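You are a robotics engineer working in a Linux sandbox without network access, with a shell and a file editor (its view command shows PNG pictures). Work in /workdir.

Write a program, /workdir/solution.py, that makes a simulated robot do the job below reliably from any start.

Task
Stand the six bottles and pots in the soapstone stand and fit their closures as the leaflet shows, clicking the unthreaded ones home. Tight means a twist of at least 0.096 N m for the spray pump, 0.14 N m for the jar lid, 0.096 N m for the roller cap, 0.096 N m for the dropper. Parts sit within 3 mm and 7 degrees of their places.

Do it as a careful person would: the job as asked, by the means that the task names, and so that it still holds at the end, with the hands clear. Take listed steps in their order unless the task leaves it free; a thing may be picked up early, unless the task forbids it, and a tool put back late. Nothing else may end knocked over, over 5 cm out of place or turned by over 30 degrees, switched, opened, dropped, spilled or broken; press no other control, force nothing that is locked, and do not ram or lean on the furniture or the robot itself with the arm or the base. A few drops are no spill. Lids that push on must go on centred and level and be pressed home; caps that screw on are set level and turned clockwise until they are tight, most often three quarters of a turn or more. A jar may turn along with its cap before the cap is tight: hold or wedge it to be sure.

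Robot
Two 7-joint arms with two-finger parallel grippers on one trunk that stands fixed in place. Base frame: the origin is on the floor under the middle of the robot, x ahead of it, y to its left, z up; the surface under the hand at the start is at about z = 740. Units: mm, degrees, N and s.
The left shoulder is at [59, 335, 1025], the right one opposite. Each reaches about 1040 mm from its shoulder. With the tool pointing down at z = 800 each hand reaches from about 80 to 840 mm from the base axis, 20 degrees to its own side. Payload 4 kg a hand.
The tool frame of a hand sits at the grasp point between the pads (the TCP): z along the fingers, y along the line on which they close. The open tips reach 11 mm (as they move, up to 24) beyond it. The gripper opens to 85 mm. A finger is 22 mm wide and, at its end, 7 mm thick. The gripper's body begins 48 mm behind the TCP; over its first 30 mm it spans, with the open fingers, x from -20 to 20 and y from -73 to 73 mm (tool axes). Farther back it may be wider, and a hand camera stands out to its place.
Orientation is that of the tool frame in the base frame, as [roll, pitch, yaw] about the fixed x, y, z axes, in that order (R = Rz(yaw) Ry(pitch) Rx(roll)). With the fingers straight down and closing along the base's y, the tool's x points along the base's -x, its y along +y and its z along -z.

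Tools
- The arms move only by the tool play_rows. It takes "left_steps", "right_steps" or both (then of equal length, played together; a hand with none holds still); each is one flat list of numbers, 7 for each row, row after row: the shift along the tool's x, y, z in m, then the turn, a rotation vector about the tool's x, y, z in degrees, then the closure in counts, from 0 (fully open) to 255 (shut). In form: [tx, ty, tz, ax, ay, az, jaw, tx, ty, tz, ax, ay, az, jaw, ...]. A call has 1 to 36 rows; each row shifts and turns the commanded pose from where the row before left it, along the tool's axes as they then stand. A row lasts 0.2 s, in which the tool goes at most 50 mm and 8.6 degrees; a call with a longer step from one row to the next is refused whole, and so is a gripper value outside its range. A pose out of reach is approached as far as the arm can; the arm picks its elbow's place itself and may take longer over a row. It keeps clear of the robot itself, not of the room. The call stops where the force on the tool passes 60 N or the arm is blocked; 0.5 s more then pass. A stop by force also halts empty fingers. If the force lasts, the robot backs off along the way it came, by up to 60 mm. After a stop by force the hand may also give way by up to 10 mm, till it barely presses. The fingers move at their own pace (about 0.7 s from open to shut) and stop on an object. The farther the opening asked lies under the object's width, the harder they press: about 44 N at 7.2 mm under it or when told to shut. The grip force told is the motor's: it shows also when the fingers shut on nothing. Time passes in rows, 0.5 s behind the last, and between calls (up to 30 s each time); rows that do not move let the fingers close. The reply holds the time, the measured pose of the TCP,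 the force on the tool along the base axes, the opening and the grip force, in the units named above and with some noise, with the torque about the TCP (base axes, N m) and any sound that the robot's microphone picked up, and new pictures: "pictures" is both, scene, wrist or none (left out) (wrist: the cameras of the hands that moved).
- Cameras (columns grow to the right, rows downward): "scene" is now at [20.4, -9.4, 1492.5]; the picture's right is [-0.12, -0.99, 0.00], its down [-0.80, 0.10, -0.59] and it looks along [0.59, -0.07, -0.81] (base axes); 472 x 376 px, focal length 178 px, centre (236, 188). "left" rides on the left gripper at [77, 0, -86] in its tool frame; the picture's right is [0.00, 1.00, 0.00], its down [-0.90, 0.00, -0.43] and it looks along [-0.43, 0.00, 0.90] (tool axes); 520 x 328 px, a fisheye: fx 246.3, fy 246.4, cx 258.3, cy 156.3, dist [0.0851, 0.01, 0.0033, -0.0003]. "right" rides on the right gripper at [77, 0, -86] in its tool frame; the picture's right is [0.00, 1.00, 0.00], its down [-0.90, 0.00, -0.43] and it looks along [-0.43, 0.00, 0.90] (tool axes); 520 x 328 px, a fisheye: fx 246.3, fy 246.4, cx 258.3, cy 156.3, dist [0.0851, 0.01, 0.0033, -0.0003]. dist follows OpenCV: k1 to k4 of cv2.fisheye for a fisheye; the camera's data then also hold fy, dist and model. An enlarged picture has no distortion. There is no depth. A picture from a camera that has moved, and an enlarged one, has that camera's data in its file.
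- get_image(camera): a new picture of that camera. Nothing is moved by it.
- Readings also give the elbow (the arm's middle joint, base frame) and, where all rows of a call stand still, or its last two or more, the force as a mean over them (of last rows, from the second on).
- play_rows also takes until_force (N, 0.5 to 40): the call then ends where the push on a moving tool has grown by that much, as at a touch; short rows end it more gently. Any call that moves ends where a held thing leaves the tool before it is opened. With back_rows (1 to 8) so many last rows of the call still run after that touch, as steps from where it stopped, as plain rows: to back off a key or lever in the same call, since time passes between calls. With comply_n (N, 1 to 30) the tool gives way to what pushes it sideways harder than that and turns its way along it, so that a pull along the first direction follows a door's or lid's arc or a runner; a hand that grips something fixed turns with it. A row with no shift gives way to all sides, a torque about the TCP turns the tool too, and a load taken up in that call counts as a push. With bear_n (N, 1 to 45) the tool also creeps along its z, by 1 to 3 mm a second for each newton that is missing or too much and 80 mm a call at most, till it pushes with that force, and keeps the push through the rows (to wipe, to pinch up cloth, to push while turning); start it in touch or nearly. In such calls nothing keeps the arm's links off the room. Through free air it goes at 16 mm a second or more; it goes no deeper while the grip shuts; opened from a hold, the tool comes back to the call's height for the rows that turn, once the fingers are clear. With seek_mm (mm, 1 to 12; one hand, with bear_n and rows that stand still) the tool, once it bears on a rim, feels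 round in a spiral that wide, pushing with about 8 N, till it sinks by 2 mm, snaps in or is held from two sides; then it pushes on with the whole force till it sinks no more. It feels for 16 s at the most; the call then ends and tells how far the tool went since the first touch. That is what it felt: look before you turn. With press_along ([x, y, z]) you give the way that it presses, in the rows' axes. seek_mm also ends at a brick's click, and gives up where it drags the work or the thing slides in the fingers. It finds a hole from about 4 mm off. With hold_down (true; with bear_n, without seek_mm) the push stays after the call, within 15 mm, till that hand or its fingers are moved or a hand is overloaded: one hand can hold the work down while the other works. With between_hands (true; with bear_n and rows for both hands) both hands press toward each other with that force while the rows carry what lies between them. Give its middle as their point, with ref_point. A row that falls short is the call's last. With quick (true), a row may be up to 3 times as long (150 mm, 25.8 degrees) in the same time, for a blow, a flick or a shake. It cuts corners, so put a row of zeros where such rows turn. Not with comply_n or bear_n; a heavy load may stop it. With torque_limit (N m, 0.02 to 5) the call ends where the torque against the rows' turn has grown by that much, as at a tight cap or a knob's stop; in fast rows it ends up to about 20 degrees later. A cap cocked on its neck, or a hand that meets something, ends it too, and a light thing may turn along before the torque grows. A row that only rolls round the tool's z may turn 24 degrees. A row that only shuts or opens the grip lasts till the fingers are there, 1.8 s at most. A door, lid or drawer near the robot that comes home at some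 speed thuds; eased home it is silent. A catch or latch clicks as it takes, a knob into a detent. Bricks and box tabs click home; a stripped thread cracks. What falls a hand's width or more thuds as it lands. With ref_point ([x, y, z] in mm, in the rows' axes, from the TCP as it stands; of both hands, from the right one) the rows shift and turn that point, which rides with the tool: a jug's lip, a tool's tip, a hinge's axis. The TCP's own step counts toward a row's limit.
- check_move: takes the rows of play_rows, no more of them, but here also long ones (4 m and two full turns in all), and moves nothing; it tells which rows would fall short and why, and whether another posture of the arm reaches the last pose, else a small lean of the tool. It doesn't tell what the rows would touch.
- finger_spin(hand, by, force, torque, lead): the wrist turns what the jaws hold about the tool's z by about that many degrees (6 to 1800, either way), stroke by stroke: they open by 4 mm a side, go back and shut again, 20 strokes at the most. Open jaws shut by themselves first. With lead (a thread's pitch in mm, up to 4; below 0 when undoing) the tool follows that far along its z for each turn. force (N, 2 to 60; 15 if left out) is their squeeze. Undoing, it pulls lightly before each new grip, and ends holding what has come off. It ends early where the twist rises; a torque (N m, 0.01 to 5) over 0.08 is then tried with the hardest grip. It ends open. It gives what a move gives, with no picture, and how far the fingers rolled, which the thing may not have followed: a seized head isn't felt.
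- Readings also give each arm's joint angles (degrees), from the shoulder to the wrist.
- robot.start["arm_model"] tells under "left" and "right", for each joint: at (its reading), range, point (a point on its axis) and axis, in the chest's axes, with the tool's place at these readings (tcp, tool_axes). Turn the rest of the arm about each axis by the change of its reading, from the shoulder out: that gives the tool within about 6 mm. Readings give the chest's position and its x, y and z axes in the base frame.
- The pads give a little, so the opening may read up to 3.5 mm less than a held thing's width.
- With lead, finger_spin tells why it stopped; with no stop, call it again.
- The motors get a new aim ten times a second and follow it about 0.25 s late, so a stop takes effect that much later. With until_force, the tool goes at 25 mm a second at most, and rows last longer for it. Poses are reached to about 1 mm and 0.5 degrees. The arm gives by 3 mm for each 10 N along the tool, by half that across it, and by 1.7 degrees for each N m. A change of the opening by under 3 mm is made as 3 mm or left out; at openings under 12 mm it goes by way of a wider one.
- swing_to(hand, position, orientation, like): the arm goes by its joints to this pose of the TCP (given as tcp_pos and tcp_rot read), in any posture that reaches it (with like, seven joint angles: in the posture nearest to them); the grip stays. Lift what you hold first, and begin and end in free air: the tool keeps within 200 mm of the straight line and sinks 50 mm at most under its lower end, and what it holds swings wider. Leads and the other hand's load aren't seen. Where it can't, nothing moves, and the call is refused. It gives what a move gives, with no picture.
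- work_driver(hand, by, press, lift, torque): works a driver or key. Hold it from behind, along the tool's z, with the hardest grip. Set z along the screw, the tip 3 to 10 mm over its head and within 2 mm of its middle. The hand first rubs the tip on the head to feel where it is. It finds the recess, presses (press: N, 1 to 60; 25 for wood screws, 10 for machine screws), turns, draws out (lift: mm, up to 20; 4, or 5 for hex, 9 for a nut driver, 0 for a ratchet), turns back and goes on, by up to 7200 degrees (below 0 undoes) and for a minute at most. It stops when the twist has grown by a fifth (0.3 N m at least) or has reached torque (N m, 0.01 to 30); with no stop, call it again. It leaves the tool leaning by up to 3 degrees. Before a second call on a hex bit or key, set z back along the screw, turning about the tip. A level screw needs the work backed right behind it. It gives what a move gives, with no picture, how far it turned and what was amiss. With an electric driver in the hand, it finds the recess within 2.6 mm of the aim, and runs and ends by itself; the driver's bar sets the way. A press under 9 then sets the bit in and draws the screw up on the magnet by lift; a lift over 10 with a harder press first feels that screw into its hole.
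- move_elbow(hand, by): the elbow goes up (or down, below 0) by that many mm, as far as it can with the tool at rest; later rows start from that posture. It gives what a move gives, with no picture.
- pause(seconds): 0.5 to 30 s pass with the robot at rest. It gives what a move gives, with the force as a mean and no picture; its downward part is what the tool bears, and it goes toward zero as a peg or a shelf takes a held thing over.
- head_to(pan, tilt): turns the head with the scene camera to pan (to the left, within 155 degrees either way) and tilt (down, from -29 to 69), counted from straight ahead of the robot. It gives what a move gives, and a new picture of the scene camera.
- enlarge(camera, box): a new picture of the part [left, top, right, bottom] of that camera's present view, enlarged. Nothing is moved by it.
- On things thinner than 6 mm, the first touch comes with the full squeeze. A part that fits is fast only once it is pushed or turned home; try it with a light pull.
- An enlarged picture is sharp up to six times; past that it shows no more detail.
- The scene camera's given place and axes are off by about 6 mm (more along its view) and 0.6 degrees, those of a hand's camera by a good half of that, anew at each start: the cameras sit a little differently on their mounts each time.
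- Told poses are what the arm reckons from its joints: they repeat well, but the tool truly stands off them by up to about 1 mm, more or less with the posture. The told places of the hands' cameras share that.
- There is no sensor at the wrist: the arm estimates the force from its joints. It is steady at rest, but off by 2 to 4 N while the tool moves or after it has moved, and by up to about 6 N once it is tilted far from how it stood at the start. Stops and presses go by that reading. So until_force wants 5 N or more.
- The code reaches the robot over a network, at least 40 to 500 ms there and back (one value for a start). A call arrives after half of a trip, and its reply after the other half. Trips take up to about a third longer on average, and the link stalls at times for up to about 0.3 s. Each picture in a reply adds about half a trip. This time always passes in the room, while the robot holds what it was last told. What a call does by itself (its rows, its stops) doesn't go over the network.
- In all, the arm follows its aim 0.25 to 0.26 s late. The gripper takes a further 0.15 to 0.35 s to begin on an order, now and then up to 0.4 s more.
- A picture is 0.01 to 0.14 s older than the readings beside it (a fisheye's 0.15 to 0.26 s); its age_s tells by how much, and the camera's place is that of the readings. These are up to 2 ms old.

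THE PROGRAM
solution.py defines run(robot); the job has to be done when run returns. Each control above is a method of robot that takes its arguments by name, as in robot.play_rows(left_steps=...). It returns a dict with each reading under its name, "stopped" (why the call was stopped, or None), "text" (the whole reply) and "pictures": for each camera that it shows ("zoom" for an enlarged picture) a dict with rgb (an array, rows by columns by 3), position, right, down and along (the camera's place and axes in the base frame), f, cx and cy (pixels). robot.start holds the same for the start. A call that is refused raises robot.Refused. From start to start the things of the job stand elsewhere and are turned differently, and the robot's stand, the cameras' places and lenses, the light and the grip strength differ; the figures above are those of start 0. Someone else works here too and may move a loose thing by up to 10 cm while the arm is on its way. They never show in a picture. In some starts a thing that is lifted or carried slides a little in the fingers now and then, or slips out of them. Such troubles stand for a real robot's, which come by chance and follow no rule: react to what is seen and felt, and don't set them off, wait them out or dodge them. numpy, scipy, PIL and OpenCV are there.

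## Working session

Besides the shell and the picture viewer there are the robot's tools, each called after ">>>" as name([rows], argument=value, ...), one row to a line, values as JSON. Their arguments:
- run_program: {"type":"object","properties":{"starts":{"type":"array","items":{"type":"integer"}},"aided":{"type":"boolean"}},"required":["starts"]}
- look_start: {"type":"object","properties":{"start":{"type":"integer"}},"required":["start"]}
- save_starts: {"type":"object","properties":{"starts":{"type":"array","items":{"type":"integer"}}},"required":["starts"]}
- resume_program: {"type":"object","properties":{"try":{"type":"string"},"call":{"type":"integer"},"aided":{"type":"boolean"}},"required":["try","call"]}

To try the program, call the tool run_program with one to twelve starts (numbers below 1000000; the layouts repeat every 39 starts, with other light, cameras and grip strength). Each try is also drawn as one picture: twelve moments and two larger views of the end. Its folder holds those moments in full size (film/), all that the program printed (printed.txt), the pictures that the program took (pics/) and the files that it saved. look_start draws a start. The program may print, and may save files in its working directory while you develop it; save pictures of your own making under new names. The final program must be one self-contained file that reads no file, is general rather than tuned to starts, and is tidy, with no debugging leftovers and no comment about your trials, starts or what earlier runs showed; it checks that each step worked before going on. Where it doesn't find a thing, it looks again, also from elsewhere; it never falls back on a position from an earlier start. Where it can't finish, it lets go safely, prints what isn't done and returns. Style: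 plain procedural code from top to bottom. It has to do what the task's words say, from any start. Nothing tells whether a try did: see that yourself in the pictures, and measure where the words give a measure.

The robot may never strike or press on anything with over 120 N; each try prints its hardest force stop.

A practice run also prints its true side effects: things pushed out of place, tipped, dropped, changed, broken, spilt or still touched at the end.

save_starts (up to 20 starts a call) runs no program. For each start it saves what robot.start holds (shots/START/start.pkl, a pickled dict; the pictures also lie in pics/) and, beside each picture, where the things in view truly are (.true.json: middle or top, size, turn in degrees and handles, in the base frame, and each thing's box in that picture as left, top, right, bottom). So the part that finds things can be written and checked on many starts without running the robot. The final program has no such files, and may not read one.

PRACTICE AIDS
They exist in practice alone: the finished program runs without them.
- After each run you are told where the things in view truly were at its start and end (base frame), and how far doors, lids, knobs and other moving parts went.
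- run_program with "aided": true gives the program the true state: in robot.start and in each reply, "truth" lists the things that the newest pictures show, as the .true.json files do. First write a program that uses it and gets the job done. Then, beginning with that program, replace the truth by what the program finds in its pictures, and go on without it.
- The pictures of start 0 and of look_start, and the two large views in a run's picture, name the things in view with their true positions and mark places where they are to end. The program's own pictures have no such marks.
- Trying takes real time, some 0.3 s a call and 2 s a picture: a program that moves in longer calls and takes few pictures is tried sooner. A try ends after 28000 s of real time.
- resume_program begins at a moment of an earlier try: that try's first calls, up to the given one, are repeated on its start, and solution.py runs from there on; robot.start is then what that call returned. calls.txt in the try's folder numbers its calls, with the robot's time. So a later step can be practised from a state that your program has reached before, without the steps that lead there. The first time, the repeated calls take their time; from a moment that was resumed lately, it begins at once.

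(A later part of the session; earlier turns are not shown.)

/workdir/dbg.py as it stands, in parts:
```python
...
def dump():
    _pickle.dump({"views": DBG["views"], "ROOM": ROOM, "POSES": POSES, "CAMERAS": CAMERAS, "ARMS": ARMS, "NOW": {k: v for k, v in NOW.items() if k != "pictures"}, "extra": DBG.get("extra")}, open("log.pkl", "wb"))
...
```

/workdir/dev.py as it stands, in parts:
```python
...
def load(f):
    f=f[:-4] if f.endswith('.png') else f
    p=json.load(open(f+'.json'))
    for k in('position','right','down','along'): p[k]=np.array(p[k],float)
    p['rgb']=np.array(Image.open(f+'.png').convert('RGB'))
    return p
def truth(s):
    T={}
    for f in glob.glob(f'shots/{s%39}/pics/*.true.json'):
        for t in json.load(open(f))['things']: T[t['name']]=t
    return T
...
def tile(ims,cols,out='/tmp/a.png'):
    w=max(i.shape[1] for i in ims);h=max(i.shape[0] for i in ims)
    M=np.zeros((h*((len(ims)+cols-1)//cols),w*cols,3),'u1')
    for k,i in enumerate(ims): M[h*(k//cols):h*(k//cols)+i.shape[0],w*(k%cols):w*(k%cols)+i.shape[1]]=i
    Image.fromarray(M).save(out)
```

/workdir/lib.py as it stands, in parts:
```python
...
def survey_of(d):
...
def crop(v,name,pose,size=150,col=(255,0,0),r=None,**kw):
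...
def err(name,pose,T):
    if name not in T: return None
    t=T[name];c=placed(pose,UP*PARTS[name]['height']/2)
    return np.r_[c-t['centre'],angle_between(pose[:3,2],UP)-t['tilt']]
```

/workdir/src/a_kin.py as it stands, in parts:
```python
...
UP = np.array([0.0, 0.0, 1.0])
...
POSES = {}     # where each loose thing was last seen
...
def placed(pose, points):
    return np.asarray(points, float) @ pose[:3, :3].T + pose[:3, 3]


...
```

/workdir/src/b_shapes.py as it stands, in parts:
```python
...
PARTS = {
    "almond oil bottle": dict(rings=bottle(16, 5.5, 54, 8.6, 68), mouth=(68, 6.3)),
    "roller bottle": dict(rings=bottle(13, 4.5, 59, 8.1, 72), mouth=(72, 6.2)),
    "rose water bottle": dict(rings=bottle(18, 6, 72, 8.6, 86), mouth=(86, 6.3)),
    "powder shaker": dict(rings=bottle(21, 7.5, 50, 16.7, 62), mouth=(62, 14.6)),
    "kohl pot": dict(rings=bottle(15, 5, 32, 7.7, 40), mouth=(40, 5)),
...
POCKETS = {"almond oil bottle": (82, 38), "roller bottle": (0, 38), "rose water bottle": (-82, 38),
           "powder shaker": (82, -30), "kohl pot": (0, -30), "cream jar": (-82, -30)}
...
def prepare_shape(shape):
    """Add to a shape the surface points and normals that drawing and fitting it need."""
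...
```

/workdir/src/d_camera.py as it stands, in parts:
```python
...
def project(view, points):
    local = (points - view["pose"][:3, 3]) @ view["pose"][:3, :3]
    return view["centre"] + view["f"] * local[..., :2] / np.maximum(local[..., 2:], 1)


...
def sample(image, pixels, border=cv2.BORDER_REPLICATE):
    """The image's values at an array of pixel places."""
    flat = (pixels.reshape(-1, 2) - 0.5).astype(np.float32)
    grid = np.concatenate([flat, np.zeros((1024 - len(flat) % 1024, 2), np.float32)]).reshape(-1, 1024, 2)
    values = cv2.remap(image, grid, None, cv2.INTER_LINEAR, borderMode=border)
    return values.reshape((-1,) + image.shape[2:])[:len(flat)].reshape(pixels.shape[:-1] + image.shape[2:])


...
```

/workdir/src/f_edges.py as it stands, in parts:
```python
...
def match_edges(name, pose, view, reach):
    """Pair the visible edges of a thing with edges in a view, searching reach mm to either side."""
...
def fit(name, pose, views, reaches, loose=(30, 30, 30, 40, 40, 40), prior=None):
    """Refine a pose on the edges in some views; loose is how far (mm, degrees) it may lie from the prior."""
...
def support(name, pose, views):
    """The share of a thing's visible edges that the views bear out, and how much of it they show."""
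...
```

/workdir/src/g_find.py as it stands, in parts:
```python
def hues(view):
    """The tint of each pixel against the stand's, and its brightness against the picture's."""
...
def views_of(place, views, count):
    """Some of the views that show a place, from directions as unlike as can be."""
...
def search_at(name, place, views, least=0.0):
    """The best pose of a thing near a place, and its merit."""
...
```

```bash
cd /workdir; cat > t27.py <<'EOF'
exec(open('lib.py').read())
ims=[]
for d,names in ((0,['cream jar']),(3,['kohl pot','roller cap','jar lid']),(21,['spray pump','roller cap']),(27,['roller cap','almond oil bottle']),(30,['roller cap']),(14,['roller cap'])):
    L,V=survey_of('010_start%d'%d);T=truth(d)
    for n in names:
        c=np.array(T[n]['centre']);vs=views_of(c,V,5);m,p=search_at(n,c,V)
        print(d,n,T[n]['tilt'],round(m,2),[ (np.round(support(n,p,[v])[0],2)) for v in vs])
        for v in vs[:2]:
            mm=match_edges(n,p,v,1.2);o=mm['outer']
            print('    ',np.percentile(sample(hues(v),(mm['pixels']-mm['normals']*mm['scale']*1.5)[o]),[20,50,80],axis=0).T.round(2).tolist())
        ims+=[crop(v,n,p,size=150) for v in (vs*3)[:5]]
tile(ims,10)
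EOF
python3 t27.py | sed 's/np.float64//g; s/\(\.[0-9][0-9]\)[0-9]*/\1/g'
```

```text
0 cream jar 21 0.1 [(0.43), (0.42), (0.51), (0.28)]
     [[0.03, 0.05, 0.29], [-0.34, -0.02, 0.03], [-0.11, 0.27, 0.41]]
     [[0.01, 0.03, 0.15], [-0.15, 0.02, 0.04], [-0.42, 0.17, 0.38]]
3 kohl pot 0 0.09 [(0.36), (0.35), (0.5), (0.46), (0.4)]
     [[-0.1, -0.04, 0.03], [0.1, 0.11, 0.11], [-1.3, -1.02, -0.54]]
     [[-0.1, -0.09, 0.02], [0.07, 0.1, 0.12], [-1.01, -0.75, -0.41]]
3 roller cap 90 0.02 [(0.22), (0.6), (0.56), (0.35)]
     [[-0.13, -0.07, -0.02], [0.05, 0.08, 0.12], [-0.45, -0.31, -0.19]]
     [[-0.13, -0.02, 0.02], [0.05, 0.07, 0.11], [-0.51, -0.09, 0.36]]
3 jar lid 0 0.16 [(0.73), (0.36), (0.5), (0.35), (0.66)]
     [[0.1, 0.17, 0.2], [-0.7, -0.59, -0.41], [-0.83, -0.52, -0.35]]
     [[0.04, 0.09, 0.14], [-0.56, -0.25, -0.03], [-0.85, -0.23, 0.71]]
21 spray pump 89 0.02 [(0.42), (0.41), (0.36), (0.43)]
     [[-0.11, 0.03, 0.04], [0.01, 0.04, 0.1], [-0.41, -0.1, 0.5]]
     [[-0.11, 0.03, 0.34], [0.04, 0.1, 0.16], [-0.25, -0.13, 0.41]]
21 roller cap 90 0.13 [(0.63), (0.53), (0.39)]
     [[0.04, 0.25, 0.29], [-0.32, -0.22, 0.03], [-0.51, -0.19, -0.1]]
     [[0.02, 0.12, 0.23], [-0.18, -0.06, 0.04], [-0.42, -0.24, -0.22]]
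27 roller cap 90 0.07 [(0.51), (0.35), (0.44), (0.58), (0.35)]
     [[0.01, 0.06, 0.26], [-0.17, -0.01, 0.03], [-0.73, -0.02, 0.3]]
     [[0.04, 0.08, 0.26], [-0.21, -0.04, -0.01], [-0.39, 0.0, 0.27]]
27 almond oil bottle 0 0.17 [(0.52), (0.48), (0.56), (0.59)]
     [[0.15, 0.34, 0.55], [-0.64, -0.25, -0.01], [-0.96, -0.24, -0.05]]
     [[0.33, 0.43, 0.46], [-0.41, -0.33, -0.16], [-0.35, -0.26, -0.1]]
30 roller cap 90 0.1 [(0.6), (0.38), (0.47), (0.64), (0.31)]
     [[-0.12, -0.0, 0.11], [-0.01, 0.09, 0.12], [-0.58, -0.13, 0.14]]
     [[-0.15, -0.09, -0.01], [0.08, 0.11, 0.13], [-0.7, -0.61, -0.42]]
14 roller cap 90 0.11 [(0.61), (0.6), (0.4), (0.71), (0.28)]
     [[0.0, 0.27, 0.29], [-0.34, -0.29, 0.02], [-0.41, -0.32, -0.18]]
     [[0.03, 0.08, 0.15], [-0.13, -0.03, 0.04], [-0.47, -0.3, -0.11]]
```

View /tmp/a.png

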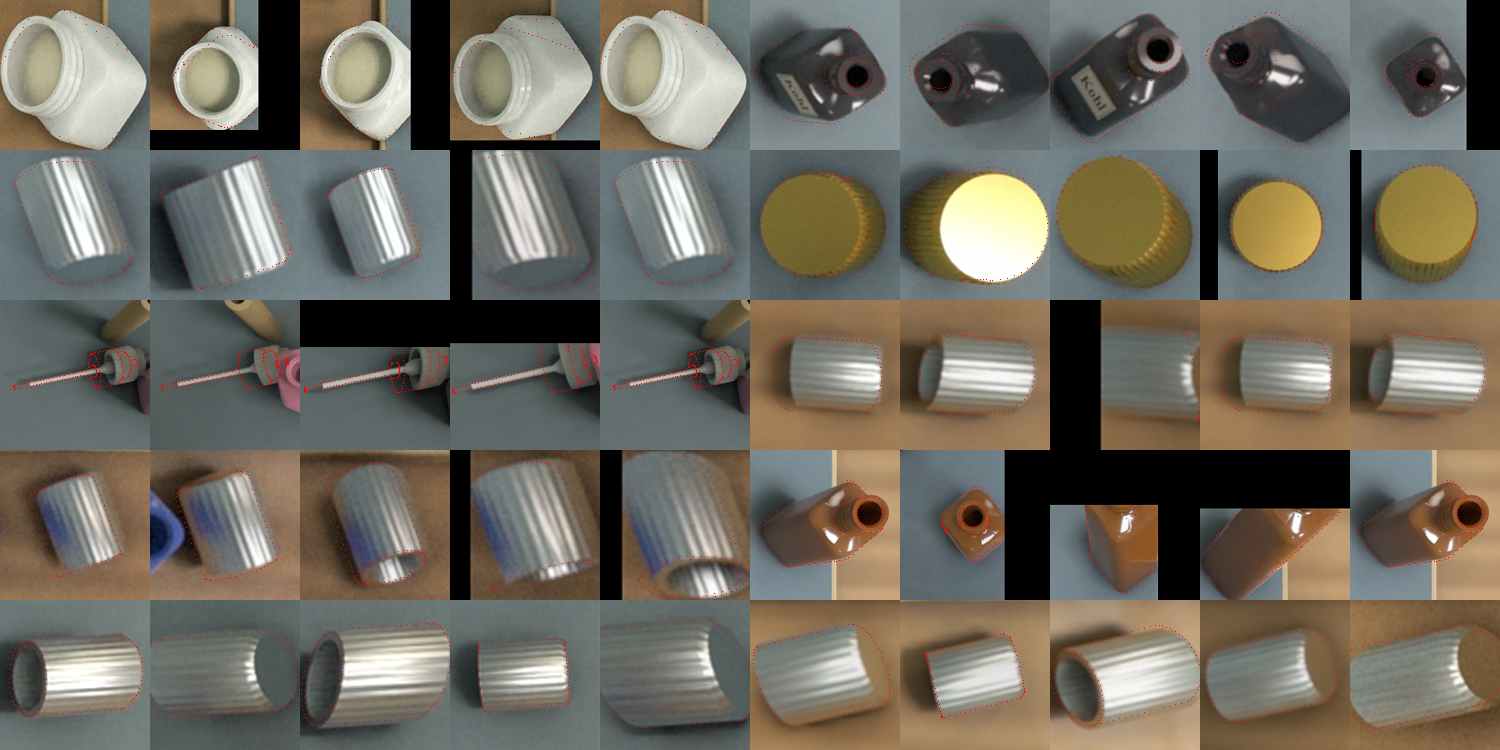

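```bash
cd /workdir; cat > shapefit.py <<'EOF'
# refine ring profiles on (pose, views) samples
def strip(v,name,pose):
    c=placed(pose,UP*PARTS[name]['height']/2);r=np.hypot(PARTS[name]['height']/2,PARTS[name]['radius']*1.4)+8
    p=project(v,c);h=r*v['f']/np.linalg.norm(c-v['pose'][:3,3])*1.2
    a=np.clip(p-h,0,510).astype(int);b=np.clip(p+h,a+8,520).astype(int)
    w={k:x for k,x in v.items() if k not in('rgb','colours','hues')}
    w['rgb']=v['rgb'][a[1]:b[1],a[0]:b[0]].copy();w['centre']=v['centre']-a
    return w
def shape_score(name,samples,sig=.5):
    t=n=0
    for pose,vs in samples:
        for v in vs:
            m=match_edges(name,pose,v,1.5)
            t+=(m['weights']*np.exp(-(m['offsets']/m['scale']/sig)**2)*np.clip((m['strength']-3)/10,0,1)).sum();n+=m['weights'].sum()
    return t/n
def refine_shape(name,samples,make,x,steps=(.6,.3),sig=.6):
    x=np.array(x,float);POSES.clear()
    def put(x):
        PARTS[name]=make(x);prepare_shape(PARTS[name])
    put(x);s0=shape_score(name,samples,sig)
    for st in steps:
        for rep in range(2):
            put(x);samples=[(fit(name,p,vs,(1.5,1),(3,3,3,5,5,5)),vs) for p,vs in samples]
            best=shape_score(name,samples,sig)
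            for i in range(len(x)):
                for sg in (1,-1):
                    moved=False
                    for _ in range(4):
                        y=x.copy();y[i]+=sg*st;put(y);s=shape_score(name,samples,sig)
                        if s>best+3e-4: best,x,moved=s,y,True
                        else: break
                    if moved: break
    put(x);print(name,len(samples),round(s0,3),'->',round(best,3),x.round(1).tolist(),flush=True)
    return x,samples
EOF
cat > t28.py <<'EOF'
exec(open('lib.py').read());exec(open('shapefit.py').read())
import collections
D=collections.defaultdict(list)
for s in (0,3,6,9,10,14,18,19,21,27,30,33):
    L,V=survey_of('010_start%d'%s);T=truth(s);P,F=pickle.load(open(f'/tmp/found{s}.pkl','rb'))
    for n,p in P.items():
        e=err(n,p,T)
        if e is None or (abs(e[:2]).max()<3 and abs(e[3])<7):
            D[n].append((p,[strip(v,n,p) for v in views_of(placed(p,PARTS[n]['middle']),V,3)]))
pickle.dump(dict(D),open('/tmp/samples.pkl','wb'))
EOF
python3 t28.py
cat > t29.py <<'EOF'
exec(open('lib.py').read());exec(open('shapefit.py').read())
D=pickle.load(open('/tmp/samples.pkl','rb'))
for n in list(POCKETS)[int(sys.argv[1])::2]:
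    r=PARTS[n]['rings'];mo=PARTS[n]['mouth'];H=r[-1,0]
    def make(x):
        half,corner,b1,b2,z1,z2,d2,z3,neck,m=x
        return dict(rings=[(0,half-b1,max(corner-b1/2,1)),(b2,half,corner),(z1,half,corner),(z2,half-d2,corner),(max(z3,z2+.01),neck,neck),(H,neck,neck)],mouth=(H,m))
    refine_shape(n,D[n][:9],make,[r[1,1],r[1,2],2,2,r[2,0],r[3,0],1.6,r[4,0],r[4,1],mo[1]])
    print('   was',r[1,1],r[1,2],2,2,r[2,0],r[3,0],1.6,r[4,0],r[4,1],mo[1])
EOF
export OMP_NUM_THREADS=1 OPENBLAS_NUM_THREADS=1; (python3 t29.py 0 > /tmp/o1 &  python3 t29.py 1 > /tmp/o2; wait); cat /tmp/o1 /tmp/o2
```

```text
Traceback (most recent call last):
  File "/workdir/t28.py", line 9, in <module>
    D[n].append((p,[strip(v,n,p) for v in views_of(placed(p,PARTS[n]['middle']),V,3)]))
                                                            ~~~~~^^^
KeyError: 'stand'
Traceback (most recent call last):
  File "/workdir/t29.py", line 2, in <module>
    D=pickle.load(open('/tmp/samples.pkl','rb'))
                  ~~~~^^^^^^^^^^^^^^^^^^^^^^^^^
FileNotFoundError: [Errno 2] No such file or directory: '/tmp/samples.pkl'
Traceback (most recent call last):
  File "/workdir/t29.py", line 2, in <module>
    D=pickle.load(open('/tmp/samples.pkl','rb'))
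                  ~~~~^^^^^^^^^^^^^^^^^^^^^^^^^
FileNotFoundError: [Errno 2] No such file or directory: '/tmp/samples.pkl'
```

```bash
cd /workdir; sed -i "s/    for n,p in P.items():/    for n,p in P.items():\n        if n=='stand': continue/" t28.py; python3 t28.py; export OMP_NUM_THREADS=1 OPENBLAS_NUM_THREADS=1; time (python3 t29.py 0 > /tmp/o1 &  python3 t29.py 1 > /tmp/o2; wait); cat /tmp/o1 /tmp/o2
```

```text
almond oil bottle 9 0.51 -> 0.666 [15.4, 6.4, 2.0, 0.5, 50.6, 53.4, 1.6, 54.3, 8.6, 5.7]
   was 16.0 5.5 2 2 50.0 52.8 1.6 54.0 8.6 6.3
rose water bottle 9 0.594 -> 0.756 [18.0, 8.4, 2.3, 2.0, 67.1, 70.8, 1.6, 73.8, 8.6, 6.0]
   was 18.0 6.0 2 2 68.0 70.8 1.6 72.0 8.6 6.3
kohl pot 9 0.42 -> 0.582 [15.0, 7.4, 1.4, 2.0, 27.1, 30.8, 1.6, 32.3, 7.7, 4.1]
   was 15.0 5.0 2 2 28.0 30.8 1.6 32.0 7.7 5
roller bottle 8 0.531 -> 0.671 [13.0, 6.6, 2.0, 2.0, 55.0, 58.1, 1.0, 63.8, 8.1, 5.9]
   was 13.0 4.5 2 2 55.0 57.8 1.6 59.0 8.1 6.2
powder shaker 9 0.617 -> 0.785 [21.0, 9.9, 2.0, 2.3, 46.6, 50.3, 1.0, 52.7, 16.7, 14.3]
   was 21.0 7.5 2 2 46.0 48.8 1.6 50.0 16.7 14.6
cream jar 9 0.519 -> 0.756 [24.0, 11.2, 3.2, 2.9, 20.2, 22.1, 1.0, 26.3, 21.2, 17.9]
   was 24.0 8.5 2 2 19.0 21.8 1.6 23.0 21.2 18.5
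real	0m16.383s
user	0m31.500s
sys	0m0.150s
```

```bash
cd /workdir; python3 - <<'EOF'
exec(open('lib.py').read())
import collections
D=collections.defaultdict(list)
for s in range(39):
    for n,t in truth(s).items(): D[n].append((t['tilt'],int(t['centre'][2])))
for n,l in D.items(): print(n,len(l),dict(sorted(collections.Counter(l).items())))
for n,sh in PARTS.items():
    r=sh['rings'];P=np.r_[r[:,[1,0]],r[:,[1,0]]*[-1,1]];h=cv2.convexHull(P.astype('f'))[:,0]
    e=np.roll(h,-1,0)-h;out=[]
    for a,d in zip(h,e):
        u=(np.array([0,sh['middle'][2]])-a)@d/(d@d)
        if -.3<u<1.3 and d[1]>=0 and np.linalg.norm(d)>3: out.append((round(float(np.degrees(np.arctan2(d[1],d[0]))),0),round(float(u),2)))
    print(n,sh['middle'][2].round(1),out)
EOF
```

```text
soapstone stand 39 {(0, 751): 39}
rose water bottle 39 {(0, 793): 28, (88, 760): 1, (90, 758): 9, (91, 761): 1}
roller bottle 39 {(0, 776): 19, (0, 786): 13, (90, 753): 7}
almond oil bottle 39 {(0, 784): 31, (90, 756): 8}
cream jar 39 {(0, 767): 30, (16, 764): 1, (17, 764): 1, (20, 765): 3, (21, 766): 1, (23, 765): 2, (24, 765): 1}
kohl pot 39 {(0, 770): 34, (22, 763): 1, (90, 755): 4}
powder shaker 39 {(0, 771): 8, (0, 781): 24, (14, 775): 1, (45, 775): 1, (68, 770): 1, (71, 769): 1, (82, 766): 1, (90, 761): 2}
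inner disc 39 {(0, 757): 34, (27, 754): 1, (32, 754): 2, (33, 755): 1, (37, 755): 1}
spray pump 39 {(0, 800): 1, (89, 752): 4, (89, 762): 30, (90, 753): 2, (90, 763): 1, (124, 769): 1}
spray nozzle 39 {(0, 747): 3, (0, 757): 30, (14, 757): 1, (90, 747): 2, (180, 747): 3}
spray cap 38 {(0, 753): 17, (0, 763): 16, (89, 753): 1, (90, 753): 4}
jar lid 39 {(0, 752): 21, (0, 762): 15, (1, 762): 1, (2, 762): 1, (12, 757): 1}
roller ball insert 39 {(65, 749): 1, (99, 748): 24, (99, 758): 14}
roller cap 39 {(0, 755): 1, (89, 762): 1, (90, 752): 17, (90, 762): 19, (180, 755): 1}
dropper 39 {(82, 752): 1, (90, 753): 2, (90, 762): 14, (91, 753): 1, (92, 753): 1, (92, 763): 1, (93, 763): 17, (113, 761): 1, (114, 762): 1}
sifter 39 {(0, 747): 19, (0, 757): 12, (24, 751): 2, (26, 752): 1, (29, 752): 1, (31, 753): 1, (33, 753): 1, (53, 754): 1, (54, 755): 1}
shaker cap 1 {(26, 759): 1}
almond oil bottle 29.1 [(180.0, 0.5), (0.0, 0.5), (90.0, 0.57)]
roller bottle 32.1 [(180.0, 0.5), (0.0, 0.5), (90.0, 0.57)]
rose water bottle 37.6 [(180.0, 0.5), (0.0, 0.5), (90.0, 0.54)]
powder shaker 29.0 [(180.0, 0.5), (0.0, 0.5), (90.0, 0.61)]
kohl pot 17.0 [(180.0, 0.5), (0.0, 0.5), (90.0, 0.58)]
cream jar 16.1 [(101.0, 0.1), (180.0, 0.5), (0.0, 0.5), (90.0, 0.83)]
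spray pump 71.1 [(111.0, -0.13), (180.0, 0.5), (79.0, 1.1), (90.0, 0.6)]
spray nozzle 6.9 [(180.0, 0.5), (0.0, 0.5), (90.0, 0.55)]
spray cap 12.9 [(180.0, 0.5), (0.0, 0.5), (90.0, 0.54)]
roller ball insert 10.2 [(100.0, 0.31), (146.0, 0.01), (0.0, 0.5), (63.0, 0.84)]
roller cap 14.9 [(180.0, 0.5), (0.0, 0.5), (90.0, 0.53)]
dropper 57.3 [(105.0, -0.06), (180.0, 0.5), (77.0, 1.17), (90.0, 0.71)]
inner disc 3.7 [(150.0, 0.95), (180.0, 0.5), (0.0, 0.5)]
jar lid 11.9 [(180.0, 0.5), (0.0, 0.5), (90.0, 0.54)]
kohl stick 35.6 [(78.0, 1.21), (90.0, 0.58)]
sifter 7.7 [(180.0, 0.5), (0.0, 0.5), (56.0, -0.12), (90.0, 0.24)]
shaker cap 10.9 [(180.0, 0.5), (0.0, 0.5), (90.0, 0.55)]
long sleeve 39.0 [(180.0, 0.5), (0.0, 0.5), (90.0, 0.5)]
middle sleeve 31.0 [(180.0, 0.5), (0.0, 0.5), (90.0, 0.5)]
short sleeve 16.0 [(180.0, 0.5), (0.0, 0.5), (90.0, 0.5)]
ring 6.5 [(180.0, 0.5), (0.0, 0.5), (90.0, 0.5)]
```

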